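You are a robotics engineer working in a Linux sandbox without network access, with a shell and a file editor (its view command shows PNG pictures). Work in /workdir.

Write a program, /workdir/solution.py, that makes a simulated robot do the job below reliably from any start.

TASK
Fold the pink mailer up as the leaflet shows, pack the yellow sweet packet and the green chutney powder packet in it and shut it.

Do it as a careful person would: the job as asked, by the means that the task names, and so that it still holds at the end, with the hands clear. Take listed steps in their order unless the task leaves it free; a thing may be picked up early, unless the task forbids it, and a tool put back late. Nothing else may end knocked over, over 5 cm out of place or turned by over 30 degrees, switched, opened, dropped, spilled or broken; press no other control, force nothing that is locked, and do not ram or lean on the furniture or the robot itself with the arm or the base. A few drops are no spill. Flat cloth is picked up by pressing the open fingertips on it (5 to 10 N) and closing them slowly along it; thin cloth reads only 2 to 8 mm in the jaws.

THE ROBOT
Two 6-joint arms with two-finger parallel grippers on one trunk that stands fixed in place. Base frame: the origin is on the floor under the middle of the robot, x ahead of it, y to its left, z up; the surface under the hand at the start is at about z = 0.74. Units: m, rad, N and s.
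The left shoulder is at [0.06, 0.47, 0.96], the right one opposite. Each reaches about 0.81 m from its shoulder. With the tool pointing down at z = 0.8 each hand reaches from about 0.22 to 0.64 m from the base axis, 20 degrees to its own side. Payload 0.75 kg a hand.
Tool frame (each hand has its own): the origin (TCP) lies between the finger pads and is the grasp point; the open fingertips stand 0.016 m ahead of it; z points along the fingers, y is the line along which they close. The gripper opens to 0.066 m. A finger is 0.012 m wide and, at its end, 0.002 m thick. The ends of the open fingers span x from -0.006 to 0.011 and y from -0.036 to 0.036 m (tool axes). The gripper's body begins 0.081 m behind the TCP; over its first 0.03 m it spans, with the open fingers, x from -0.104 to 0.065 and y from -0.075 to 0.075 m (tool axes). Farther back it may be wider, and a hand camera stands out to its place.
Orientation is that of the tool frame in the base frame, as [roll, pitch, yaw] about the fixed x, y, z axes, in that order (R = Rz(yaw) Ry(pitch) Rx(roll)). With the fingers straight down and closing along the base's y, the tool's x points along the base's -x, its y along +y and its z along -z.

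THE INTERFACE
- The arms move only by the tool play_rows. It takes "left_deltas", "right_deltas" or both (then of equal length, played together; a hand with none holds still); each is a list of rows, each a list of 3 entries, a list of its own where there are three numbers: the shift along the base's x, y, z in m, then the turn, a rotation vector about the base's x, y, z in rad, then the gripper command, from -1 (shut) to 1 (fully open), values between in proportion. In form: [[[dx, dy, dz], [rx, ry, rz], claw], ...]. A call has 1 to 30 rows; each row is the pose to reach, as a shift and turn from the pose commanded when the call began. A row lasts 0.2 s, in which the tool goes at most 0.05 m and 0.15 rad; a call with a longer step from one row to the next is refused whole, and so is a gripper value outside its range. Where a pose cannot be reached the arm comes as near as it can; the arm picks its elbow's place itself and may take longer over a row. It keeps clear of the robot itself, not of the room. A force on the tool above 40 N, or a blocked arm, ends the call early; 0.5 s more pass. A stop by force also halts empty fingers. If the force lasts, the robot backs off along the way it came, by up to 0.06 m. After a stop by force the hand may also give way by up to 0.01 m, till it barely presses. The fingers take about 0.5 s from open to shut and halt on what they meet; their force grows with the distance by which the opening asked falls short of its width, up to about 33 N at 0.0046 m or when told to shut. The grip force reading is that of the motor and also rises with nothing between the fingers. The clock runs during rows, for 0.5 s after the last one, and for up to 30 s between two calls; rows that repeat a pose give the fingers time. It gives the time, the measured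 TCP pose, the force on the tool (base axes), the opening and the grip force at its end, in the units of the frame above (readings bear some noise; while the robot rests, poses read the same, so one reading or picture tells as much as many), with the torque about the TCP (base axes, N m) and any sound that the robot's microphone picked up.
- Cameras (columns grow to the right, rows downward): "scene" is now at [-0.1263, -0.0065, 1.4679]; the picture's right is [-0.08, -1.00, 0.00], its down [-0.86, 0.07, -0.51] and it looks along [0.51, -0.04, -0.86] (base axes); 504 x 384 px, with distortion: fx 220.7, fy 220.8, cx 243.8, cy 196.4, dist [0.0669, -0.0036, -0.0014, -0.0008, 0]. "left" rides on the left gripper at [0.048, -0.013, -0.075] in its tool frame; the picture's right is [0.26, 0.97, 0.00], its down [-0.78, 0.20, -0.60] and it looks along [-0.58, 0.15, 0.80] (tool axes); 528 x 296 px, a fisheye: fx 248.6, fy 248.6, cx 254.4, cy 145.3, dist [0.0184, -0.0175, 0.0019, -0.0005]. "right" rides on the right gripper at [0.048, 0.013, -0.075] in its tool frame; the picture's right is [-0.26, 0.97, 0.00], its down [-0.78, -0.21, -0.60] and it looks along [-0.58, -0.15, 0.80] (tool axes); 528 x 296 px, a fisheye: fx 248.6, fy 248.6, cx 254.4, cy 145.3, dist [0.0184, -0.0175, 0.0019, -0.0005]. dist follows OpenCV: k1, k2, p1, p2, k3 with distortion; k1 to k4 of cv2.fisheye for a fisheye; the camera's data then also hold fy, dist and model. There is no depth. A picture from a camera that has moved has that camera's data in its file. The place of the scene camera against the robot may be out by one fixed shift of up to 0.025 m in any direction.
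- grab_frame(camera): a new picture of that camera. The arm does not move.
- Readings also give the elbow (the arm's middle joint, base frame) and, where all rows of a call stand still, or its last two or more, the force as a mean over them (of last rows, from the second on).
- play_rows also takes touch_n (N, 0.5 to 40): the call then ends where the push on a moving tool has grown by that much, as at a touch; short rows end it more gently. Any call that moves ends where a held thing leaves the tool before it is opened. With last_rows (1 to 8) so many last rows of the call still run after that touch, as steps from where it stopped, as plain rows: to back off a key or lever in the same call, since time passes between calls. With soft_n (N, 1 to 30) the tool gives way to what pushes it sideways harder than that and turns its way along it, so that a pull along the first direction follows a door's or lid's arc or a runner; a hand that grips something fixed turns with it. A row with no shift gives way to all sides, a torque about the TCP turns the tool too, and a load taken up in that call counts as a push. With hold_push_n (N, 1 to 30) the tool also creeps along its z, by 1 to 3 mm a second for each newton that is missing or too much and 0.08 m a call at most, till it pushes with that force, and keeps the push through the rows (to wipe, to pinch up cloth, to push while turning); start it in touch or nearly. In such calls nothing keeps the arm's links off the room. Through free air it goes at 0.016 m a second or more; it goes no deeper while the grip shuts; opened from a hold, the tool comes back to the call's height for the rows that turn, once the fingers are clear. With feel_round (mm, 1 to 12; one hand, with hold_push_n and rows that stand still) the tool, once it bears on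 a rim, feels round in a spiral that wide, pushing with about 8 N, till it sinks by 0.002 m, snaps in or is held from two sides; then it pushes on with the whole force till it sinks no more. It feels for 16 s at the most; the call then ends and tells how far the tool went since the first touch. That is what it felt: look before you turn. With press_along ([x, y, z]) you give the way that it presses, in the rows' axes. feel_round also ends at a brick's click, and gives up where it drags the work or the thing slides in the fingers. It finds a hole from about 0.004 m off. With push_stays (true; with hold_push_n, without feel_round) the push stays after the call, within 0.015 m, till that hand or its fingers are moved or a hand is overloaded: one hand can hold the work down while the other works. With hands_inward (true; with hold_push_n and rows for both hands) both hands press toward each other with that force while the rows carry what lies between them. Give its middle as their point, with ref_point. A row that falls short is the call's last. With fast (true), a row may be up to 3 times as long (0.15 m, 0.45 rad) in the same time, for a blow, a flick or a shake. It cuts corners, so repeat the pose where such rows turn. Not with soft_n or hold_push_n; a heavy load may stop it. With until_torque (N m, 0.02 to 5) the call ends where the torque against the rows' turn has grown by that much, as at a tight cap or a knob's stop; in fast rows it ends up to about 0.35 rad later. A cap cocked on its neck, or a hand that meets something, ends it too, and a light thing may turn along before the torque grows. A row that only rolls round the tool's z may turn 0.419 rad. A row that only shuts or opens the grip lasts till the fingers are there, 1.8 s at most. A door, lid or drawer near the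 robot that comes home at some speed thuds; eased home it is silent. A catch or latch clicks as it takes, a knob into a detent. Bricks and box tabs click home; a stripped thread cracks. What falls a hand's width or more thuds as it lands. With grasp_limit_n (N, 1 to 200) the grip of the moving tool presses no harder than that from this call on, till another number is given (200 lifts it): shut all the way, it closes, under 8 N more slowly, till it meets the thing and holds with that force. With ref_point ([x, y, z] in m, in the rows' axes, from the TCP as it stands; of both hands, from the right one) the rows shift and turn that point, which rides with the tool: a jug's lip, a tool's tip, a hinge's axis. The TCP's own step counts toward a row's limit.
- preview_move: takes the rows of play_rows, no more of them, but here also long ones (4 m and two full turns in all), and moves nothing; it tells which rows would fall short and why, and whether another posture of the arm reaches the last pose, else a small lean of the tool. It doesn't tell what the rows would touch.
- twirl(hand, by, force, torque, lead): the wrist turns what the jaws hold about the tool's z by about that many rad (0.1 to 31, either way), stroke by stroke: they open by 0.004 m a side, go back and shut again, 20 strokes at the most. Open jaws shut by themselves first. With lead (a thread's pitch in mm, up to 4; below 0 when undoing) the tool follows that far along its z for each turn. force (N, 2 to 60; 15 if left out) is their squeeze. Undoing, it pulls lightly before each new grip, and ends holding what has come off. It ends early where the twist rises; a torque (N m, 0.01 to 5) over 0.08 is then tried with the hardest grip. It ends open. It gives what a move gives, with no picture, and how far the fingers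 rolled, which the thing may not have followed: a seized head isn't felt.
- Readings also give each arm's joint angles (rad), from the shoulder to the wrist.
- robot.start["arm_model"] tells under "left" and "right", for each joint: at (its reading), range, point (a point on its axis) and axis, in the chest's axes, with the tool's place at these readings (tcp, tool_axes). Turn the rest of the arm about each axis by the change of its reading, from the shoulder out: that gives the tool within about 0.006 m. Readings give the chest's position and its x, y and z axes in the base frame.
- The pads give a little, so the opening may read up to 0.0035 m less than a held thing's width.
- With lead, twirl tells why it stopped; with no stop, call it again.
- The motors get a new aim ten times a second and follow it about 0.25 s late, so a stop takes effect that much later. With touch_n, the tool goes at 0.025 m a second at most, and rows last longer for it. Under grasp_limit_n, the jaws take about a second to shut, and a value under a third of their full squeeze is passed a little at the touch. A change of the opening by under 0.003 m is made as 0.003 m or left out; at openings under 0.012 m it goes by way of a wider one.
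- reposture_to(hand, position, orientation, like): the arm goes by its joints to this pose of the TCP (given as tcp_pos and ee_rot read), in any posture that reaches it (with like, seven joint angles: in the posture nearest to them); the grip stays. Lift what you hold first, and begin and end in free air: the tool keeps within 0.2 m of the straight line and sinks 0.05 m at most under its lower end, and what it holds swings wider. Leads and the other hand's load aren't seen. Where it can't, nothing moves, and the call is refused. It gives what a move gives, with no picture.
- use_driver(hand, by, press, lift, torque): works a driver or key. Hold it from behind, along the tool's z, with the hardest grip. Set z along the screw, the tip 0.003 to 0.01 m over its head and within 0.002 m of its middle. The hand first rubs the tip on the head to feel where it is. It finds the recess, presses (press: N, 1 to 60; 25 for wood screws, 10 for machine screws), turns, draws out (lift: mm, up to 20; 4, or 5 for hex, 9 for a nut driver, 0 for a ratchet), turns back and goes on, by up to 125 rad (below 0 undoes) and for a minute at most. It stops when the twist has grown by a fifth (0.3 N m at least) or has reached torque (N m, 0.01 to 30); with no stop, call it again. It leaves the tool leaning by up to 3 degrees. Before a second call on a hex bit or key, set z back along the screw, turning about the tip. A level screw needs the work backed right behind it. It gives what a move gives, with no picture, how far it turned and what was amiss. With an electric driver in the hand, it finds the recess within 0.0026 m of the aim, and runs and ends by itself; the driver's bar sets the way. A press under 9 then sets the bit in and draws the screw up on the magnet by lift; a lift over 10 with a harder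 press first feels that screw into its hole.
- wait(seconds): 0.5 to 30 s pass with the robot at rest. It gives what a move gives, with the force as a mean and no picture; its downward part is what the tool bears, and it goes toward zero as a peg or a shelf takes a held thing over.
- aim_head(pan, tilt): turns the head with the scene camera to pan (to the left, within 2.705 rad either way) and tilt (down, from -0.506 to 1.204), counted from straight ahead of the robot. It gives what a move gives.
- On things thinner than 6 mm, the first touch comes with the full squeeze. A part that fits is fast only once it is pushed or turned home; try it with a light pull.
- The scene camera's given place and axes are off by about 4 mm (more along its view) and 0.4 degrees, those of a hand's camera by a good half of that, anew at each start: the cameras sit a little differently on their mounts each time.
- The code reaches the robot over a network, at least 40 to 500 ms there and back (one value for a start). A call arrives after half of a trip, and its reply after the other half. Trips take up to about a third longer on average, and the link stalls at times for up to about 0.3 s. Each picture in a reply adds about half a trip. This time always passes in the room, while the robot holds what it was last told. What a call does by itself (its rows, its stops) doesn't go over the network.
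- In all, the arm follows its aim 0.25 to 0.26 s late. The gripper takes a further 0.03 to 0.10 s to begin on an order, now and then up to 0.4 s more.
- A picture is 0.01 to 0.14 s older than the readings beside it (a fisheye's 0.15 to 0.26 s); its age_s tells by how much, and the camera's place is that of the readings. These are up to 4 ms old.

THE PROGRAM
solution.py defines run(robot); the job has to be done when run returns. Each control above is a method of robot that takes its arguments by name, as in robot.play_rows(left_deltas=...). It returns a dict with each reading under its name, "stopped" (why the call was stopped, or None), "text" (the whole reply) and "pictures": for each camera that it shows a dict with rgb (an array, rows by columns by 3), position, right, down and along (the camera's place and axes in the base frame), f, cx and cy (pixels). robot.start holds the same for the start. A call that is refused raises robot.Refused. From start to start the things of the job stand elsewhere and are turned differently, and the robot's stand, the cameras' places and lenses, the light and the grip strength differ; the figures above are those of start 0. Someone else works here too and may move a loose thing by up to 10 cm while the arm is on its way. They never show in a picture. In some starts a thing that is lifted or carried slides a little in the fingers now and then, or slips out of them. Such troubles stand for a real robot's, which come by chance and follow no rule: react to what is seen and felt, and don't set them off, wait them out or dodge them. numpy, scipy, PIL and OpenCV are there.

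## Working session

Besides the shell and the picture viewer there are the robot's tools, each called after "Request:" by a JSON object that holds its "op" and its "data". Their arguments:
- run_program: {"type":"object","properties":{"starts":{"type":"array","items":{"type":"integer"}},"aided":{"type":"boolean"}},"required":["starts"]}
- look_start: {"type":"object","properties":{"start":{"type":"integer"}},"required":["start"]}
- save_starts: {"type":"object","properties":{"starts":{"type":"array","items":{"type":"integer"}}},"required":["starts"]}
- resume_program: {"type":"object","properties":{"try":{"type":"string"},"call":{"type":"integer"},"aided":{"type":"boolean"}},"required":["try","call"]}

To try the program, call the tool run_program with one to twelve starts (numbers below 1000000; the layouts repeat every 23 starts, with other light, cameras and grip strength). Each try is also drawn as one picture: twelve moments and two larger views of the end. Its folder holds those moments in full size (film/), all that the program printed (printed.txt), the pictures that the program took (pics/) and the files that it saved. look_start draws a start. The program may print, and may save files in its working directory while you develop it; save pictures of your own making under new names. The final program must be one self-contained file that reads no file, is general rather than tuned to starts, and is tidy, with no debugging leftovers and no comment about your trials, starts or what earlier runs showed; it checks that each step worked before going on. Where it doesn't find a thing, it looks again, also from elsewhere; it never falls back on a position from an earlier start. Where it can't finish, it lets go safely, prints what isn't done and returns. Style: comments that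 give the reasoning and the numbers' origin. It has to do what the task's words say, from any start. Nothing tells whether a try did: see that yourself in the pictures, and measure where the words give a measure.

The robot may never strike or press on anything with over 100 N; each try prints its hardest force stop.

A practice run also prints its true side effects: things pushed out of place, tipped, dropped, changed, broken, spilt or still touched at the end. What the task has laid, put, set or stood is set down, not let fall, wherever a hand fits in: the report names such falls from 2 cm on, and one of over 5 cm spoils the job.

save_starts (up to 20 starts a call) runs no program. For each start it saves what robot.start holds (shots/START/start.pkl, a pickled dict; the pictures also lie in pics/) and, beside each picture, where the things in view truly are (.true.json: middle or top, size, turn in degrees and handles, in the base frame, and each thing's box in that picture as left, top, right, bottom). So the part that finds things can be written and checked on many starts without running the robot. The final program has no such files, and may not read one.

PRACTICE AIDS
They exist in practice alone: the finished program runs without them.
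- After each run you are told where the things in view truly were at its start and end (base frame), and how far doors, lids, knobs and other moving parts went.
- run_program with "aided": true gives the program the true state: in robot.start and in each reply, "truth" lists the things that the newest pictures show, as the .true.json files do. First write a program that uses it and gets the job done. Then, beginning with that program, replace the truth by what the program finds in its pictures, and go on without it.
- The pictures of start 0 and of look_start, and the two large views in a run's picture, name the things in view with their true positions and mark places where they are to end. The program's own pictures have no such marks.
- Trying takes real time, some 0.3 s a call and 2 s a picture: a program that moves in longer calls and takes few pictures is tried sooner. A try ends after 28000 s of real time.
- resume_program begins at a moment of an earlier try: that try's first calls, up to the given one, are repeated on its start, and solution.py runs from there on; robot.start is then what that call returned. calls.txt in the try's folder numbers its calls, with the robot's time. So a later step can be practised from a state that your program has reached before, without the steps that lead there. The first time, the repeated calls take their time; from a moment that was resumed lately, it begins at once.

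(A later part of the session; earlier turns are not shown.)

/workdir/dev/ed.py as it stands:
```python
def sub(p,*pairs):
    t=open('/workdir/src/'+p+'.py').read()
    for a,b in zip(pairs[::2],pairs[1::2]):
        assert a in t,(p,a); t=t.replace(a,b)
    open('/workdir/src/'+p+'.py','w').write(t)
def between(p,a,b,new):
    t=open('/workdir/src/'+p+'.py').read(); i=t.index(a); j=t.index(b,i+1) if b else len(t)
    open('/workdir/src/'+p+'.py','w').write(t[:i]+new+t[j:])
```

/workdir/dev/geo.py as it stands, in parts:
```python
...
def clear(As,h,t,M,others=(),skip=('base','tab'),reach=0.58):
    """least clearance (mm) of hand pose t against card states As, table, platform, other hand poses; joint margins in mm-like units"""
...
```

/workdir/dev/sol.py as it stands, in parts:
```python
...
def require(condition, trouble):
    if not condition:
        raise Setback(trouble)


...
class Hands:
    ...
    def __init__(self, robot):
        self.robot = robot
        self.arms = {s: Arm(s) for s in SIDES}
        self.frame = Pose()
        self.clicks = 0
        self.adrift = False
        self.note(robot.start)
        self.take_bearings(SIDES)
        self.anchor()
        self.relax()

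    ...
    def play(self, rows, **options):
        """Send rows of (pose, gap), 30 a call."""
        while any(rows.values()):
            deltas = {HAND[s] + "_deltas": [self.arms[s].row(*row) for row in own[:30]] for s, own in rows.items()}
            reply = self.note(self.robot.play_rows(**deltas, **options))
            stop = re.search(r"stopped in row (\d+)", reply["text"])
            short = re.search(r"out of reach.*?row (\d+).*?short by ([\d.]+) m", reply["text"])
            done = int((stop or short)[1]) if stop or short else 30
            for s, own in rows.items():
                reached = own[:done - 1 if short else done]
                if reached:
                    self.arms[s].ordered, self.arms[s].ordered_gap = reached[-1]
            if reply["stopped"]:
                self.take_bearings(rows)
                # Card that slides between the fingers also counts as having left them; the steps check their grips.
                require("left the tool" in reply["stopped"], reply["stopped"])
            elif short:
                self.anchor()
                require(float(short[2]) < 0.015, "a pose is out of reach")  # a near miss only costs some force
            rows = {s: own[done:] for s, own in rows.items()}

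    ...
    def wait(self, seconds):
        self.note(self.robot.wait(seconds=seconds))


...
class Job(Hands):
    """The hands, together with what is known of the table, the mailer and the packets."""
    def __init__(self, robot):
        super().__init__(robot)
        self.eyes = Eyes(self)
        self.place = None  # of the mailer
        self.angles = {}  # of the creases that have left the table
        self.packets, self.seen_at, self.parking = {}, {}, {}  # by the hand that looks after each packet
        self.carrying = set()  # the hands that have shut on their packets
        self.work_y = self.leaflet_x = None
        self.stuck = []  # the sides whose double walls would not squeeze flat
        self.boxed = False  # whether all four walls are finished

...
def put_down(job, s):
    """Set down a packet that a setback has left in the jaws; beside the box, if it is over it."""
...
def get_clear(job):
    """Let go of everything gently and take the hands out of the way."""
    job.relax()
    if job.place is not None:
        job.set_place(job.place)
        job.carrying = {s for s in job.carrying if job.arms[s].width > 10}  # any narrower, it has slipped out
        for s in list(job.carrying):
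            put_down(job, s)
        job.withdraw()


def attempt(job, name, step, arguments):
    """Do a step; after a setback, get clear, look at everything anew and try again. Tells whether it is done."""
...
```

View /workdir/runs/086_start81/film.png

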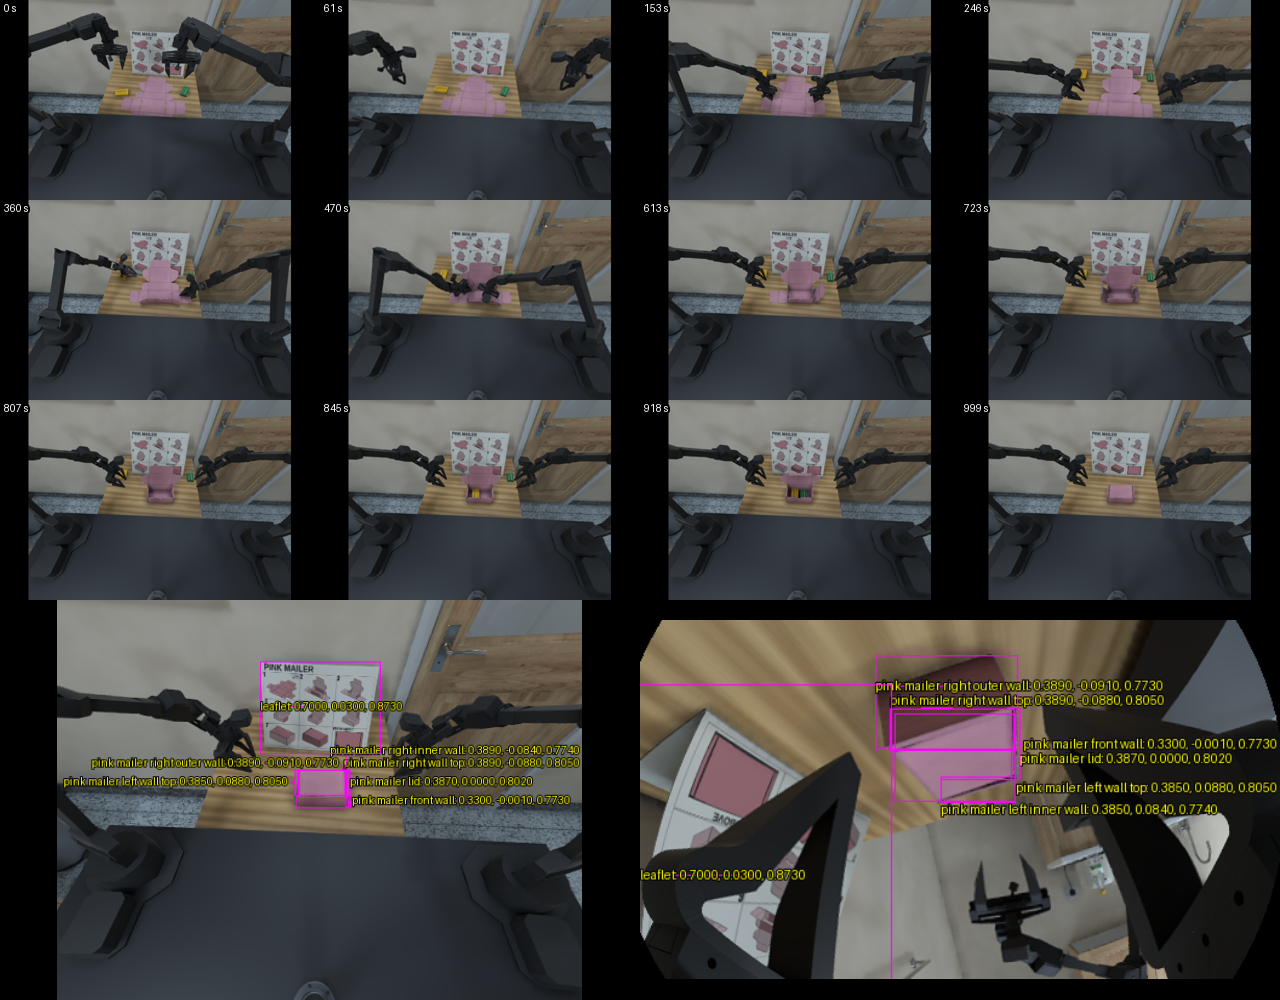

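```bash
cd /workdir; sed -n 18,95p runs/086_start81/calls.txt | awk '{print $1,$2,$4}' | tr '\n' ';'; echo; ls runs/086_start81/pics | head -60 | tr '\n' ' '; cat src/h_packets.py
```

```text
18 21.9 grab_frame;19 25.1 play_rows;20 25.2 grab_frame;21 25.5 grab_frame;22 33.5 play_rows;23 34.5 wait;24 34.6 grab_frame;25 36.3 play_rows;26 36.4 grab_frame;27 37.8 play_rows;28 40.8 play_rows;29 43.6 play_rows;30 44.9 play_rows;31 48.1 play_rows;32 53.7 play_rows;33 56.7 play_rows;34 57.9 play_rows;35 60.5 play_rows;36 60.6 grab_frame;37 63.5 play_rows;38 64.3 reposture_to;39 65.1 reposture_to;40 66.2 wait;41 66.3 grab_frame;42 66.4 grab_frame;43 66.5 grab_frame;44 69.4 play_rows;45 70.5 wait;46 70.6 grab_frame;47 72.3 play_rows;48 72.5 grab_frame;49 73.9 play_rows;50 76.9 play_rows;51 81.7 play_rows;52 83.1 play_rows;53 85.1 play_rows;54 86.3 play_rows;55 87.5 play_rows;56 91.5 play_rows;57 95.5 play_rows;58 96.6 wait;59 96.7 grab_frame;60 98.4 play_rows;61 98.5 grab_frame;62 99.7 play_rows;63 102.9 play_rows;64 105.6 play_rows;65 108.2 play_rows;66 109.3 play_rows;67 112.6 play_rows;68 116.4 play_rows;69 119.0 play_rows;70 119.1 grab_frame;71 121.9 play_rows;72 122.7 reposture_to;73 123.5 reposture_to;74 124.5 wait;75 124.6 grab_frame;76 124.8 grab_frame;77 124.9 grab_frame;78 129.7 play_rows;79 130.8 wait;80 130.9 grab_frame;81 132.5 play_rows;82 132.6 grab_frame;83 133.9 play_rows;84 137.3 play_rows;85 139.7 play_rows;86 141.1 play_rows;87 142.9 play_rows;88 144.1 play_rows;89 145.3 play_rows;90 149.1 play_rows;91 153.1 play_rows;92 153.2 grab_frame;93 154.1 play_rows;94 155.8 play_rows;95 158.9 play_rows;
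000_left.json 000_left.png 000_right.json 000_right.png 000_scene.json 000_scene.png 006_scene.json 006_scene.png 007_scene.json 007_scene.png 010_left.json 010_left.png 011_right.json 011_right.png 015_left.json 015_left.png 016_right.json 016_right.png 020_left.json 020_left.png 021_right.json 021_right.png 023_scene.json 023_scene.png 024_scene.json 024_scene.png 028_left.json 028_left.png 030_left.json 030_left.png 045_scene.json 045_scene.png 051_left.json 051_left.png 052_right.json 052_right.png 053_scene.json 053_scene.png 056_left.json 056_left.png 059_left.json 059_left.png 073_right.json 073_right.png 075_right.json 075_right.png 087_scene.json 087_scene.png 092_left.json 092_left.png 093_right.json 093_right.png 094_scene.json 094_scene.png 097_right.json 097_right.png 100_right.json 100_right.png 112_scene.json 112_scene.png # ------------------------------------------------------------------------------------ the packets

GRIP = 5  # N: carries a packet and leaves no dent
GRIP_HEIGHT = 4.5  # of the fingertips above a packet's foot
BOX_SLANT = (0, -15)  # in the box the wrist leans toward the robot, to keep its camera off the upright lid
CARRY_HEIGHT = 100  # clears the 65 mm walls even with a packet that has slid or tipped in the jaws
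LANE_V = 29  # a packet's middle in the box: as far out as the fingers' taper allows
PLATFORM = grid(range(120, 181, 20), range(-500, 501, 10), 93).reshape(-1, 3)  # the robot's, over the table's edge
# The fingers' roots, their rail and the cameras, as lowest and highest corners in the tool's axes.
GRIPPER_BLOCKS = np.array([[(-29, -57, -81), (29, 57, -40)], [(-25, -75, -200), (20, 75, -81)],
                           [(-114, -25, -200), (0, 25, -97)], [(0, -25, -200), (64, 25, -74)]])


def over(place, slant, height, gap):
    """A goal for jaws astride a packet at a place; `slant` is the wrist's lean across and along the packet."""
    R = turn(UP, place[2]) @ lean(1, *slant, 180)
    return tip([*place[:2], height + OPEN / 2 * abs(R[2, 1])], R, gap)


def clearance(goals, points):
    """How far the gripper stays from some points on its way through goals."""
    local = np.vstack([goal.pose.inverse()(points) for goal in goals])
    return min(np.maximum(low - local, local - high).max(axis=1).min() for low, high in GRIPPER_BLOCKS)


def ease(job, s, goals):
    """How well an arm can follow goals in the world frame, and how well it avoids the card; below 0 it cannot."""
    arm = job.arms[s]
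    jump = abs(np.diff([arm.joints(goal.pose) for goal in goals], axis=0)).max()
    card = np.vstack([points for points, _ in card_faces(job.place, job.angles)])
    return (min(0.3, 2 - jump, (clearance(goals, PLATFORM) - 5) / 50, *[arm.room(goal.pose) for goal in goals]),
            min(0, (clearance(goals, card) - 5) / 50))


def hover(place, slant):
    """From here the hand's camera sees the whole of a packet."""
    return over([*on_table(place)(25 * U)[:2], place[2]], slant, 75, OPEN)


def pick(job, s, place, slant):
    """Grip a packet that was seen at a place, after a close look; returns where the jaws took it."""
    packet = job.packets[s]
    job.fly({s: [over(place, slant, 115, OPEN), hover(place, slant)]})
    job.wait(0.5)
    seen, shown = job.eyes.view(s).find_packet(packet)
    require(shown > 0.7, f"the {packet.colour} packet has gone")
    change = seen - place
    change[2] = (change[2] + 90) % 180 - 90
    require(norm(change) < 25, f"the {packet.colour} packet has moved")
    place = place + change
    job.move({s: [over(place, slant, packet.height + 8, OPEN)]}, rest=2)
    # A last look at the half of the top that the camera still sees: someone may have moved it meanwhile.
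    view = job.eyes.view(s)
    top = grid(np.linspace(-0.4, 0, 9) * packet.length, np.linspace(-0.4, 0.4, 9) * packet.width, packet.height)
    covered = sample(grow(view.masks[packet.colour], 4), view.project(on_table(place)(top)))
    require(covered.mean() > 0.8, f"the {packet.colour} packet has moved")
    job.move({s: [over(place, slant, GRIP_HEIGHT, OPEN)]}, step=12)
    grip(job, s)
    return place


def grip(job, s):
    job.move({s: [job.here(s, gap=0)]}, rest=6, grasp_limit_n=GRIP)
    job.carrying.add(s)
    require_held(job, s)


def require_held(job, s):
    packet = job.packets[s]
    require(abs(job.arms[s].width - packet.width) < 8, f"the {packet.colour} packet is not in the jaws")


def let_go(job, s, gap):
    require(job.fingertip(s)[2] < 14, f"the {job.packets[s].colour} packet has not come down")
    job.arms[s].gap = job.arms[s].width
    job.move({s: [job.here(s, gap=gap)._replace(rows=2)]}, rest=3)
    job.carrying.remove(s)
    job.move({s: [job.here(s, 35 * UP)]}, step=15, rest=0, grasp_limit_n=200)


def park(job, s):
    """Carry a packet, just above the table, to its corner beside the leaflet."""
    def route(start, end, slant):
        corner = np.array([start[0], s * max(s * start[1], s * end[1]), start[2]])  # round the mailer, not over it
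        return [over(place, slant, 18, 0) for place in (start, *np.linspace(corner, end, 7))]

    def merit(start, end, slant):
        reach, room = ease(job, s, [hover(start, slant), over(start, slant, 4, 0), *route(start, end, slant)])
        return reach > 0, reach + room - np.abs(slant) @ [0.012, 0.002]

    job.frame = Pose()
    seen, spot = job.seen_at[s], job.parking[s]
    slants = [(across, along) for across in (0, -8, 8) for along in (0, -12, 12, -24, 24, -36)]
    plans = [(seen + [0, 0, half], spot + [0, 0, end], slant) for slant in slants for half in (0, 180)
             for end in range(-360, 361, 180) if abs(seen[2] + half - end) <= 180]
    start, end, slant = max(plans, key=lambda plan: merit(*plan))
    require(merit(start, end, slant)[0], f"the {job.packets[s].colour} packet is out of reach")
    job.move({s: route(pick(job, s, start, slant), end, slant)}, step=20)
    require_held(job, s)
    job.move({s: [over(end, slant, 4, 0)]}, step=6)
    let_go(job, s, OPEN)
    job.seen_at[s] = spot
    job.fly({s: [over(end, slant, 130, OPEN)]})
    job.set_place(job.place)
    job.fly({s: [lookout(s)]})


def put_down(job, s):
    """Set down a packet that a setback has left in the jaws; beside the box, if it is over it."""
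    u, v, w = job.fingertip(s)
    if job.boxed and abs(u) < 130 and s * v < 200:
        up = (CARRY_HEIGHT + 15 - w) * UP
        job.move({s: [job.here(s, up), job.here(s, up + (s * 220 - v) * V - (u + 25) * U)]}, step=15)
    job.move({s: [job.here(s, (6 - job.fingertip(s)[2]) * UP)]}, step=12)
    let_go(job, s, OPEN)


def outline(job, s):
    """A packet's corners in the world frame."""
    packet = job.packets[s]
    return on_table(job.seen_at[s])(rim(rectangle(-1, 1, -1, 1), 9) * [packet.length / 2, packet.width / 2, 0])


def clear_way(job):
    """Park the packets that lie where the card or the hands will pass."""
    for s in job.packets:
        xs, ys, _ = outline(job, s).T
        if xs.min() < WORK_X + 140 or (s * (ys - job.work_y)).min() < 165:
            park(job, s)


def seat_in_jaws(job, s):
    """How far toward the lid a held packet sits from the jaws' middle; the hand's camera sees its near end."""
    packet, view = job.packets[s], job.eyes.view(s)
    us = np.arange(-90, -10)
    top = job.frame(job.fingertip(s) + grid(us, np.arange(-12, 13, 3), packet.height - GRIP_HEIGHT))
    ends = us[sample(view.masks[packet.colour], view.project(top)).argmax(axis=0)]
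    return np.median(ends) + packet.length / 2


def fetch(job, s):
    """Pick a packet up and carry it round the lid's wing and over the side wall, as low as it can go."""
    def merit(place):
        reach, room = ease(job, s, [hover(place, BOX_SLANT), over(place, BOX_SLANT, GRIP_HEIGHT, 0)])
        return reach > 0.05 and room == 0, cos(place[2])

    def best_grip():
        return max((job.seen_at[s] + [0, 0, half] for half in (0, 180)), key=merit)

    if not merit(best_grip())[0]:
        park(job, s)
    job.frame = Pose()
    job.move({s: [over(pick(job, s, best_grip(), BOX_SLANT), BOX_SLANT, 35, 0)]}, step=15)
    require_held(job, s)
    job.set_place(job.place)
    u, v, _ = job.fingertip(s)
    # The hand turns where its cameras, 117 mm from its axis, clear the wing.
    job.fly({s: [job.here(s, s * max(0, 265 - s * v) * V),
                 *[over([at, s * 265, 0], BOX_SLANT, 35, 0) for at in (np.clip(u, -25, 160), -25)]]})
    require_held(job, s)
    job.look()
    way = (-25, 235, 40), (-25, 165, CARRY_HEIGHT), (0, LANE_V, CARRY_HEIGHT)
    job.move({s: [over([u, s * v, 0], BOX_SLANT, w, 0) for u, v, w in way]})


def lay_in(job, s):
    """Lower the held packet midway between the front and back walls, and leave it close to the back one."""
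    require_held(job, s)
    packet, seat = job.packets[s], seat_in_jaws(job, s)
    require(abs(seat) < 15, f"the {packet.colour} packet has slid in the jaws")
    way = (4, job.fingertip(s)[2] - 4), (4, 12), (11, 10), (11, CARD + GRIP_HEIGHT - 0.5)  # the arm trails by 4
    job.move({s: [over([u - seat, s * LANE_V, 0], BOX_SLANT, w, 0) for u, w in way]}, step=12)
    let_go(job, s, packet.width + 4)
    job.move({s: [over([-3, s * LANE_V, 0], BOX_SLANT, 75, packet.width + 4)]}, step=20, rest=0)


def stowed(job, s):
    """Whether a packet leaves room for the flap, and for the other packet if that is still to come.

    The hand looks from right above it: from anywhere else the walls hide much of it.
    """
    packet = job.packets[s]
    job.move({s: [over([-3, s * LANE_V, 0], BOX_SLANT, 110, OPEN)]}, step=20)
    job.wait(0.5)
    place, shown = job.look(s)[0].find_packet(packet)
    require(shown > 0.7, f"the {packet.colour} packet does not lie flat in the box")
    job.seen_at[s] = place
    us, vs, _ = job.frame.inverse()(outline(job, s)).T
    return in_box(job, s) and us.min() > 2 * CARD - WALL_U and (len(job.packets) == 1 or (s * vs).min() > -8)


def in_box(job, s):
    return (abs(job.frame.inverse()(outline(job, s)).mean(axis=0)[:2]) < [WALL_U, SIDE_V]).all()


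def grip_in_box(job, s):
    """Lift a packet that lies in the box, but not where it should."""
    u, v, _ = job.frame.inverse()(outline(job, s)).mean(axis=0)
    place, gap = [u, v, (job.seen_at[s][2] - job.place[2] + 90) % 180 - 90], job.packets[s].width + 8
    require(abs(u) < 20 and abs(v) + gap / 2 < 78 and abs(place[2]) < 25, "the fingers do not fit round the packet")
    job.move({s: [over(place, BOX_SLANT, 85, gap), over(place, BOX_SLANT, CARD + GRIP_HEIGHT, gap)]}, step=10)
    grip(job, s)
    job.move({s: [over([0, s * LANE_V, 0], BOX_SLANT, 16, 0)]}, step=6)


def pack(job, s):
    """Lay a packet in its half of the box."""
    keep_in_reach(job)
    beside = over([-15, s * 150, 0], BOX_SLANT, 120, OPEN)
    if in_box(job, s):  # it has slipped out of the jaws there
        job.move({s: [beside]}, rest=0)
    else:
        fetch(job, s)
        lay_in(job, s)
    if not stowed(job, s):
        grip_in_box(job, s)
        lay_in(job, s)
        require(stowed(job, s), f"the {job.packets[s].colour} packet does not lie in its place")
    job.move({s: [beside]}, rest=0)
    job.inspect({})
    del job.packets[s]
```

```bash
cd /workdir; for f in runs/0[6-8]*_start*/log.txt; do grep -A2 'left the tool' $f | grep -v '^--' | awk -v d=$(basename $(dirname $f)) '/left the tool/{match($0,/row [0-9]+/); printf "\n%s %s |", d, substr($0,RSTART,RLENGTH); next}{printf " %s |", substr($0,1,95)}'; done | grep -v '^$' | cut -c1-235 | tail -40
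```

```text
062_start2 row 8 | 349 fetch:15 L(-28,172,84) e(-3,2,-1) F2 g0 Y=(514,237,-178,11,0) | PRINT Trying to pack the left packet: the yellow packet is not in the jaws. |
064_start2 row 8 | 382 put_down:5 L(-6,218,9) e(1,-2,3) F6 g32 liw=89 M=(406,145,9) Y=(393,216,-171,29,90) | 383 let_go:3 L(-7,219,6) e(0,-1,-0) F2 g66  |
066_start49 row 2 |
066_start49  | 313 roll_sides:14 L(5,78,14) e(1,-2,2) F3 g26 R(5,-78,15) e(1,2,3) F6 g27 lwt=92 liw=71 riw=63  | 314 roll_sides:15 L(5,86,14) e(1,-1,0) F5 g8 R(5,-86,16) e(1,2,2) F5 g9 lwt=71 low=90 liw=109 r |
066_start52 row 2 | 335 roll_sides:14 L(5,78,16) e(1,-2,4) F6 g25 R(5,-77,17) e(1,3,5) F1 g27 liw=65 lwt=97 rwt=98  | PRINT Trying to roll the sides in: it found no way there; nothing moved. |
066_start59 row 2 | 321 roll_sides:14 L(6,79,18) e(2,-1,6) F9 g24 R(6,-78,17) e(2,2,5) F9 g27 lbe=89 rwt=98 riw=62  | 322 roll_sides:15 L(6,86,19) e(2,-1,5) F4 g9 R(7,-86,19) e(3,1,5) F3 g8 lbe=90 rwt=71 riw=109 l |
066_start61 row 2 |
066_start61  | 315 roll_sides:14 L(6,80,16) e(2,0,4) F8 g23 R(6,-77,16) e(2,3,4) F5 g27 lwt=90 liw=74 riw=62 r | 316 roll_sides:15 L(6,87,16) e(2,-1,2) F4 g9 R(5,-85,18) e(1,2,4) F4 g9 lwt=71 low=90 lbe=90 li |
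066_start61 row 4 | 367 fetch:12 R(592,-216,37) e(0,3,2) F3 g8 G=(591,-218,-179,9,0) | PRINT Trying to pack the right packet: the green packet is not in the jaws. |
066_start63 row 2 | 311 roll_sides:14 L(5,78,14) e(1,-2,2) F0 g27 R(7,-77,16) e(3,3,4) F2 g27 rbe=89 row=89 lwt=97  | PRINT Trying to roll the sides in: it found no way there; nothing moved. |
071_start46 row 8 | 425 fetch:17 R(-21,-263,35) e(4,2,-0) F1 g26 G=(467,-251,178,9,0) | PRINT Trying to pack the right packet: the green packet is not in the jaws. |
078_start44 row 7 | 44 park:17 R(589,-298,19) e(-1,-2,1) F5 g0 G=(392,-295,-139,9,0) | PRINT Trying to make room: the green packet is not in the jaws. |
081_start100 row 4 | 392 fetch:12 R(593,-218,37) e(0,3,2) F2 g29 G=(593,-220,179,9,0) | PRINT Trying to pack the right packet: the green packet is not in the jaws. |
081_start108 row 8 | 391 fetch:22 R(-2,-31,98) e(-2,-2,-2) F4 g0 G=(372,-197,0,9,0) | PRINT Trying to pack the right packet: the green packet is not in the jaws. |
085_start72 row 28 | 399 roll_down:6 L(5,78,16) e(5,1,1) F2 g30 bw=87 liw=128 lw=12 M=(373,-5,-0) | 400 wait 6 tilt=1 |
085_start72 row 28 | 434 roll_down:6 L(1,82,14) e(1,5,-1) F2 g33 lwt=41 liw=124 low=90 lfe=90 lbe=90 lw=12 M=(360,-8 | 435 wait 6  |
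```

```bash
cd /workdir; python3 - <<'E'
import sys; sys.path.insert(0,'dev')
from ed import *
sub('b_arm','''                # Card that slides between the fingers also counts as having left them; the steps check their grips.
                require("left the tool" in reply["stopped"], reply["stopped"])
''','''                # Card that slides between the fingers also counts as having left them; that is no reason to stop.
                require("left the tool" in reply["stopped"] and not self.carrying, reply["stopped"])
''','''        self.clicks = 0
        self.adrift = False
''','''        self.clicks = 0
        self.carrying = set()  # the hands that have shut on their packets
        self.adrift = False
''')
sub('f_job','''        self.carrying = set()  # the hands that have shut on their packets
''','')
sub('k_run','''        job.carrying = {s for s in job.carrying if job.arms[s].width > 10}  # any narrower, it has slipped out
        for s in list(job.carrying):
            put_down(job, s)
''','''        for s in list(job.carrying):
            job.wait(2)  # under the light grip, jaws that have lost their packet take this long to shut
            if job.arms[s].width > 10:
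                put_down(job, s)
        job.carrying.clear()
''')
E
cat > src/zz.py <<'E'
LAST=14
RESUME=['081']
Job.stuck=[]
E
./mk2 z_dev zz; grep '^== 14' runs/081_start108/log.txt runs/081_start100/log.txt
```

```text
runs/081_start108/log.txt:== 14 pack the right packet @365 t=759
runs/081_start100/log.txt:== 14 pack the right packet @384 t=870
```

Request:
{"op": "resume_program", "data": {"try": "081_start108", "call": 365, "aided": true}}

```text
start 108: the program crashed; ended at 760 s after 0 calls; force stops 0; side effects: none; picture: runs/087_start108/film.png
truly, at the start (base frame, m): pink mailer middle [0.362, -0.042, 0.741], turned -84.0 degrees; yellow sweet packet middle [0.5, 0.2, 0.751], turned -108.0 degrees; pink mailer inside top [0.366, -0.041, 0.743], turned -84.0 degrees; green chutney powder packet middle [0.564, -0.233, 0.749], turned 87.0 degrees; pink mailer right outer wall middle [0.376, -0.163, 0.741], turned to -0.0 degrees (shut 90.0, open 0.0); pink mailer right wall top middle [0.38, -0.198, 0.741], turned to 0.0 degrees (shut 90.0, open 0.0); pink mailer right inner wall middle [0.384, -0.232, 0.741], turned to 0.0 degrees (shut 90.0, open 0.0); pink mailer right back ear middle [0.461, -0.144, 0.741], turned to 0.0 degrees (shut 90.0, open 0.0); pink mailer right front ear middle [0.289, -0.163, 0.741], turned to -0.0 degrees (shut 90.0, open 0.0); pink mailer left inner wall middle [0.341, 0.149, 0.741], turned to 0.0 degrees (shut 90.0, open 0.0); pink mailer left wall top middle [0.345, 0.115, 0.741], turned to 0.0 degrees (shut 90.0, open 0.0); pink mailer left outer wall middle [0.349, 0.08, 0.741], turned to -0.0 degrees (shut 90.0, open 0.0); pink mailer back wall middle [0.45, -0.032, 0.741], turned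 to -0.0 degrees (shut 90.0, open 0.0); pink mailer front wall middle [0.275, -0.051, 0.741], turned to 0.0 degrees (shut 90.0, open 0.0); pink mailer left front ear middle [0.264, 0.06, 0.741], turned to -0.0 degrees (shut 90.0, open 0.0); pink mailer right lid wing middle [0.548, -0.124, 0.741], turned to 0.0 degrees (shut 90.0, open 0.0)
truly, at the end (base frame, m): pink mailer middle [0.396, 0.005, 0.741], turned -89.0 degrees; yellow sweet packet middle [0.403, 0.034, 0.754], turned 1.0 degrees; pink mailer inside top [0.4, 0.005, 0.743], turned -89.0 degrees; green chutney powder packet middle [0.56, -0.202, 0.749], turned 86.0 degrees; pink mailer left lid wing middle [0.448, 0.108, 0.86], turned to 11.1 degrees (shut 90.0, open 0.0); pink mailer right lid wing middle [0.454, -0.097, 0.86], turned to 1.4 degrees (shut 90.0, open 0.0); pink mailer left wall top middle [0.395, 0.093, 0.804], turned to 90.8 degrees (shut 90.0, open 0.0); pink mailer right wall top middle [0.396, -0.083, 0.805], turned to 83.1 degrees (shut 90.0, open 0.0); pink mailer left outer wall middle [0.395, 0.096, 0.773], turned to 89.6 degrees (shut 90.0, open 0.0); pink mailer right outer wall middle [0.397, -0.086, 0.773], turned to 89.6 degrees (shut 90.0, open 0.0); pink mailer left front ear middle [0.363, 0.092, 0.772], turned to 89.5 degrees (shut 90.0, open 0.0); pink mailer left inner wall middle [0.395, 0.089, 0.773], turned to 88.5 degrees (shut 90.0, open 0.0); pink mailer right inner wall middle [0.396, -0.079, 0.774], turned to 96.2 degrees (shut 90.0, open 0.0); pink mailer right front ear middle [0.365, -0.083, 0.772], turned to 89.5 degrees (shut 90.0, open 0.0); pink mailer left back ear middle [0.426, 0.093, 0.772], turned to 89.5 degrees (shut 90.0, open 0.0); pink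 mailer right back ear middle [0.428, -0.082, 0.772], turned to 89.5 degrees (shut 90.0, open 0.0)
truly, parts that move: pink mailer right outer wall turns from 90 (shut) to 0 (open) degrees: -0 at the start, -3.8 to 90.6 on the way, 89.6 at the end; pink mailer right wall top turns from 90 (shut) to 0 (open) degrees: 0 at the start, 0 to 99.4 on the way, 83.1 at the end; pink mailer right inner wall turns from 90 (shut) to 0 (open) degrees: 0 at the start, 0 to 107.7 on the way, 96.2 at the end; pink mailer right back ear turns from 90 (shut) to 0 (open) degrees: 0 at the start, -54.3 to 148.4 on the way, 89.5 at the end; pink mailer right front ear turns from 90 (shut) to 0 (open) degrees: -0 at the start, -52 to 155.5 on the way, 89.5 at the end; pink mailer left inner wall turns from 90 (shut) to 0 (open) degrees: 0 at the start, 0 to 106.4 on the way, 88.5 at the end; pink mailer left wall top turns from 90 (shut) to 0 (open) degrees: 0 at the start, 0 to 98.4 on the way, 90.8 at the end; pink mailer left outer wall turns from 90 (shut) to 0 (open) degrees: -0 at the start, -0 to 90.4 on the way, 89.6 at the end
Traceback (most recent call last):
  File "solution.py", line 2002, in run
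    spy=Spy(robot,found['n']); spy.T={**found['T'],**spy.T}; job=thaw(found['job']); job.robot=job.eyes.robot=spy; job.eyes.arms=job.arms; GAUGE[0]=thaw(found['gauge']); job.note(robot.start)
                  ^^^^^
UnboundLocalError: cannot access local variable 'found' where it is not associated with a value
```

Request:
{"op": "resume_program", "data": {"try": "081_start100", "call": 384, "aided": true}}

```text
start 100: the program ran to its end; ended at 951 s after 47 calls; force stops 0; side effects: none; picture: runs/088_start100/film.png
truly, at the start (base frame, m): pink mailer middle [0.358, 0.1, 0.741], turned -111.0 degrees; yellow sweet packet middle [0.33, 0.367, 0.751], turned 20.0 degrees; pink mailer inside top [0.362, 0.099, 0.743], turned -111.0 degrees; green chutney powder packet middle [0.485, -0.229, 0.749], turned 177.0 degrees; pink mailer right outer wall middle [0.314, -0.014, 0.741], turned to -0.0 degrees (shut 90.0, open 0.0); pink mailer right back ear middle [0.398, -0.036, 0.741], turned to 0.0 degrees (shut 90.0, open 0.0); pink mailer right wall top middle [0.301, -0.046, 0.741], turned to 0.0 degrees (shut 90.0, open 0.0); pink mailer right inner wall middle [0.289, -0.078, 0.741], turned to 0.0 degrees (shut 90.0, open 0.0); pink mailer right front ear middle [0.237, 0.027, 0.741], turned to -0.0 degrees (shut 90.0, open 0.0); pink mailer right lid wing middle [0.484, -0.059, 0.741], turned to 0.0 degrees (shut 90.0, open 0.0); pink mailer back wall middle [0.44, 0.068, 0.741], turned to -0.0 degrees (shut 90.0, open 0.0); pink mailer left inner wall middle [0.428, 0.279, 0.741], turned to 0.0 degrees (shut 90.0, open 0.0); pink mailer left wall top middle [0.415, 0.247, 0.741], turned to 0.0 degrees (shut 90.0, open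 0.0); pink mailer left outer wall middle [0.403, 0.215, 0.741], turned to -0.0 degrees (shut 90.0, open 0.0); pink mailer left front ear middle [0.318, 0.237, 0.741], turned to -0.0 degrees (shut 90.0, open 0.0); pink mailer lid middle [0.521, 0.037, 0.741], turned to -0.0 degrees (shut 90.0, open 0.0)
truly, at the end (base frame, m): pink mailer middle [0.399, 0.003, 0.741], turned -89.0 degrees; yellow sweet packet middle [0.398, 0.035, 0.754], turned -180.0 degrees; pink mailer inside top [0.403, 0.003, 0.743], turned -89.0 degrees; green chutney powder packet middle [0.407, -0.029, 0.752], turned 180.0 degrees; pink mailer left lid wing middle [0.452, 0.105, 0.86], turned to 10.4 degrees (shut 90.0, open 0.0); pink mailer right lid wing middle [0.458, -0.1, 0.86], turned to 0.1 degrees (shut 90.0, open 0.0); pink mailer right wall top middle [0.4, -0.085, 0.805], turned to 89.5 degrees (shut 90.0, open 0.0); pink mailer left wall top middle [0.399, 0.09, 0.805], turned to 89.0 degrees (shut 90.0, open 0.0); pink mailer right outer wall middle [0.4, -0.088, 0.773], turned to 89.6 degrees (shut 90.0, open 0.0); pink mailer left outer wall middle [0.399, 0.094, 0.773], turned to 89.6 degrees (shut 90.0, open 0.0); pink mailer left front ear middle [0.367, 0.09, 0.772], turned to 89.5 degrees (shut 90.0, open 0.0); pink mailer right front ear middle [0.368, -0.085, 0.772], turned to 89.5 degrees (shut 90.0, open 0.0); pink mailer right inner wall middle [0.4, -0.081, 0.774], turned to 89.8 degrees (shut 90.0, open 0.0); pink mailer left inner wall middle [0.399, 0.087, 0.774], turned to 90.3 degrees (shut 90.0, open 0.0); pink mailer tuck flap middle [0.458, 0.003, 0.942], turned to 0.0 degrees (shut 90.0, open 0.0); pink mailer lid middle [0.457, 0.003, 0.859], turned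 to -0.1 degrees (shut 90.0, open 0.0)
truly, parts that move: pink mailer right outer wall turns from 90 (shut) to 0 (open) degrees: -0 at the start, -0.1 to 90.6 on the way, 89.6 at the end; pink mailer right back ear turns from 90 (shut) to 0 (open) degrees: 0 at the start, -53.8 to 149.8 on the way, 89.5 at the end; pink mailer right wall top turns from 90 (shut) to 0 (open) degrees: 0 at the start, 0 to 99.5 on the way, 89.5 at the end; pink mailer right inner wall turns from 90 (shut) to 0 (open) degrees: 0 at the start, 0 to 108.5 on the way, 89.8 at the end; pink mailer right front ear turns from 90 (shut) to 0 (open) degrees: -0 at the start, -46.7 to 155.1 on the way, 89.5 at the end; pink mailer right lid wing turns from 90 (shut) to 0 (open) degrees: 0 at the start, 0 to 0.1 on the way, 0.1 at the end; pink mailer back wall turns from 90 (shut) to 0 (open) degrees: -0 at the start, -0 to 154.7 on the way, 89.4 at the end; pink mailer left inner wall turns from 90 (shut) to 0 (open) degrees: 0 at the start, 0 to 107.6 on the way, 90.3 at the end
Trying to pack the right packet: stopped in row 4 (right hand): the held thing left the tool; the commanded pose is now the measured one.
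paused at 15 431
```

```bash
cd /workdir; for d in 087_start108 088_start100; do grep -A14 'left the tool' runs/$d/log.txt | head -16 | cut -c1-170; tail -3 runs/$d/log.txt | cut -c1-120; done
```

```text
  >> stopped in row 4 (right hand): the held thing left the tool; the commanded pose is now the measured one
392 fetch:12 R(594,-220,37) e(1,3,2) F2 g19 G=(591,-222,179,9,0)
PRINT Trying to pack the right packet: stopped in row 4 (right hand): the held thing left the tool; the commanded pose is now the measured one.
393 relax:5 L(384,217,151) e(0,0,-0) F2 g66 R(593,-220,37) e(-1,0,-0) F4 g0 
394 wait 2 
395 withdraw:7 R(178,-224,126) e(-1,-1,-4) F3 g8 
396 withdraw:9 R(-9,-215,147) e(1,0,-3) F3 g66 
397 step_aside:3 L(-89,397,249) e(1,-2,-1) F3 g66 R(-97,-401,247) e(0,0,-3) F4 g66 
399 inspect:3 L(-10,215,147) e(0,0,-3) F2 g66 R(-11,-216,147) e(-1,-1,-3) F2 g66 
405 LOOK (393.9,1.6,0.5) err(0.4,0.1,-0.1) bw90 l-0 f0 lw11 rw0 lbe106/90 rbe96/90 fw89 rfe98/90 lfe90 row89 rwt75/90 riw90 low88 lwt79/89 liw90 mis 251/14217 87/14403 43
406 pick:3 R(616,-225,75) e(0,-3,0) F6 g66 
409 pick:11 R(589,-220,23) e(-2,1,-3) F6 g66 
411 pick:17 R(591,-219,6) e(0,2,1) F2 g66 
412 grip:1 R(590,-219,4) e(-1,2,-0) F1 g47 G=(593,-220,179,9,0)
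413 fetch:12 R(589,-219,33) e(-2,2,-2) F3 g47 G=(591,-221,-180,38,0)
414 fetch:17 R(-24,-263,34) e(1,2,-1) F4 g47 G=(375,-264,-180,39,0)
431 LOOK (393.5,0.4,0.7) err(1.0,0.0,0.1) bw89 l0 f1 lw11 rw0 lbe106/90 rbe96/90 fw89 rfe98/90 lfe82/90 row89 rwt73/90 r
== 15 bend the flap @431 t=950
PRINT paused at 15 431
```

```bash
cd /workdir; cat > src/zz.py <<'E'
LAST=14
GRAFT=('081_start108',14,365)
Job.stuck=[]
E
./mk2 z_dev zz
```

```text
(no output)
```

Request:
{"op": "resume_program", "data": {"try": "081_start108", "call": 365, "aided": true}}

```text
start 108: the program ran to its end; ended at 835 s after 48 calls; force stops 0; side effects: none; picture: runs/089_start108/film.png
truly, at the start (base frame, m): pink mailer middle [0.362, -0.042, 0.741], turned -84.0 degrees; yellow sweet packet middle [0.5, 0.2, 0.751], turned -108.0 degrees; pink mailer inside top [0.366, -0.041, 0.743], turned -84.0 degrees; green chutney powder packet middle [0.564, -0.233, 0.749], turned 87.0 degrees; pink mailer right outer wall middle [0.376, -0.163, 0.741], turned to -0.0 degrees (shut 90.0, open 0.0); pink mailer right wall top middle [0.38, -0.198, 0.741], turned to 0.0 degrees (shut 90.0, open 0.0); pink mailer right inner wall middle [0.384, -0.232, 0.741], turned to 0.0 degrees (shut 90.0, open 0.0); pink mailer right back ear middle [0.461, -0.144, 0.741], turned to 0.0 degrees (shut 90.0, open 0.0); pink mailer right front ear middle [0.289, -0.163, 0.741], turned to -0.0 degrees (shut 90.0, open 0.0); pink mailer left inner wall middle [0.341, 0.149, 0.741], turned to 0.0 degrees (shut 90.0, open 0.0); pink mailer left wall top middle [0.345, 0.115, 0.741], turned to 0.0 degrees (shut 90.0, open 0.0); pink mailer left outer wall middle [0.349, 0.08, 0.741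], turned to -0.0 degrees (shut 90.0, open 0.0); pink mailer back wall middle [0.45, -0.032, 0.741], turned to -0.0 degrees (shut 90.0, open 0.0); pink mailer front wall middle [0.275, -0.051, 0.741], turned to 0.0 degrees (shut 90.0, open 0.0); pink mailer left front ear middle [0.264, 0.06, 0.741], turned to -0.0 degrees (shut 90.0, open 0.0); pink mailer right lid wing middle [0.548, -0.124, 0.741], turned to 0.0 degrees (shut 90.0, open 0.0)
truly, at the end (base frame, m): pink mailer middle [0.395, 0.003, 0.741], turned -89.0 degrees; yellow sweet packet middle [0.402, 0.035, 0.754], turned 1.0 degrees; pink mailer inside top [0.399, 0.003, 0.743], turned -89.0 degrees; green chutney powder packet middle [0.404, -0.029, 0.752], turned 1.0 degrees; pink mailer left lid wing middle [0.447, 0.106, 0.86], turned to 11.1 degrees (shut 90.0, open 0.0); pink mailer right lid wing middle [0.454, -0.099, 0.86], turned to 1.4 degrees (shut 90.0, open 0.0); pink mailer left wall top middle [0.394, 0.091, 0.804], turned to 90.8 degrees (shut 90.0, open 0.0); pink mailer right wall top middle [0.397, -0.085, 0.805], turned to 83.1 degrees (shut 90.0, open 0.0); pink mailer left outer wall middle [0.394, 0.094, 0.773], turned to 89.6 degrees (shut 90.0, open 0.0); pink mailer right outer wall middle [0.397, -0.088, 0.773], turned to 89.6 degrees (shut 90.0, open 0.0); pink mailer right front ear middle [0.365, -0.085, 0.772], turned to 89.5 degrees (shut 90.0, open 0.0); pink mailer right inner wall middle [0.397, -0.081, 0.774], turned to 96.2 degrees (shut 90.0, open 0.0); pink mailer left front ear middle [0.362, 0.09, 0.772], turned to 89.5 degrees (shut 90.0, open 0.0); pink mailer left inner wall middle [0.394, 0.087, 0.773], turned to 88.5 degrees (shut 90.0, open 0.0);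 pink mailer tuck flap middle [0.454, 0.004, 0.942], turned to 0.0 degrees (shut 90.0, open 0.0); pink mailer lid middle [0.453, 0.004, 0.859], turned to -0.1 degrees (shut 90.0, open 0.0)
truly, parts that move: pink mailer right outer wall turns from 90 (shut) to 0 (open) degrees: -0 at the start, -0 to 89.6 on the way, 89.6 at the end; pink mailer right wall top turns from 90 (shut) to 0 (open) degrees: 0 at the start, 0 to 83.1 on the way, 83.1 at the end; pink mailer right inner wall turns from 90 (shut) to 0 (open) degrees: 0 at the start, 0 to 96.2 on the way, 96.2 at the end; pink mailer right back ear turns from 90 (shut) to 0 (open) degrees: 0 at the start, 0 to 89.5 on the way, 89.5 at the end; pink mailer right front ear turns from 90 (shut) to 0 (open) degrees: -0 at the start, -0 to 89.5 on the way, 89.5 at the end; pink mailer left inner wall turns from 90 (shut) to 0 (open) degrees: 0 at the start, 0 to 88.5 on the way, 88.5 at the end; pink mailer left wall top turns from 90 (shut) to 0 (open) degrees: 0 at the start, 0 to 90.8 on the way, 90.8 at the end; pink mailer left outer wall turns from 90 (shut) to 0 (open) degrees: -0 at the start, -0 to 89.6 on the way, 89.6 at the end
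Trying to pack the right packet: the green packet has moved.
paused at 15 413
```

```bash
cd /workdir; for d in 089_start108; do grep -A9 'left the tool' runs/$d/log.txt | head -16 | cut -c1-170; tail -2 runs/$d/log.txt | cut -c1-120; done; echo 'LAST=99' > src/zz.py; ./mk2; awk 'length>120{print FILENAME": "FNR": "length}' solution.py; diff solution.py dev/solution_086.py
```

```text
== 15 bend the flap @413 t=835
PRINT paused at 15 413
257d256
<         self.carrying = set()  # the hands that have shut on their packets
373,374c372,373
<                 # Card that slides between the fingers also counts as having left them; that is no reason to stop.
<                 require("left the tool" in reply["stopped"] and not self.carrying, reply["stopped"])
---
>                 # Card that slides between the fingers also counts as having left them; the steps check their grips.
>                 require("left the tool" in reply["stopped"], reply["stopped"])
802a802
>         self.carrying = set()  # the hands that have shut on their packets
1858a1859
>         job.carrying = {s for s in job.carrying if job.arms[s].width > 10}  # any narrower, it has slipped out
1860,1863c1861
<             job.wait(2)  # under the light grip, jaws that have lost their packet take this long to shut
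<             if job.arms[s].width > 10:
<                 put_down(job, s)
<         job.carrying.clear()
---
>             put_down(job, s)
```

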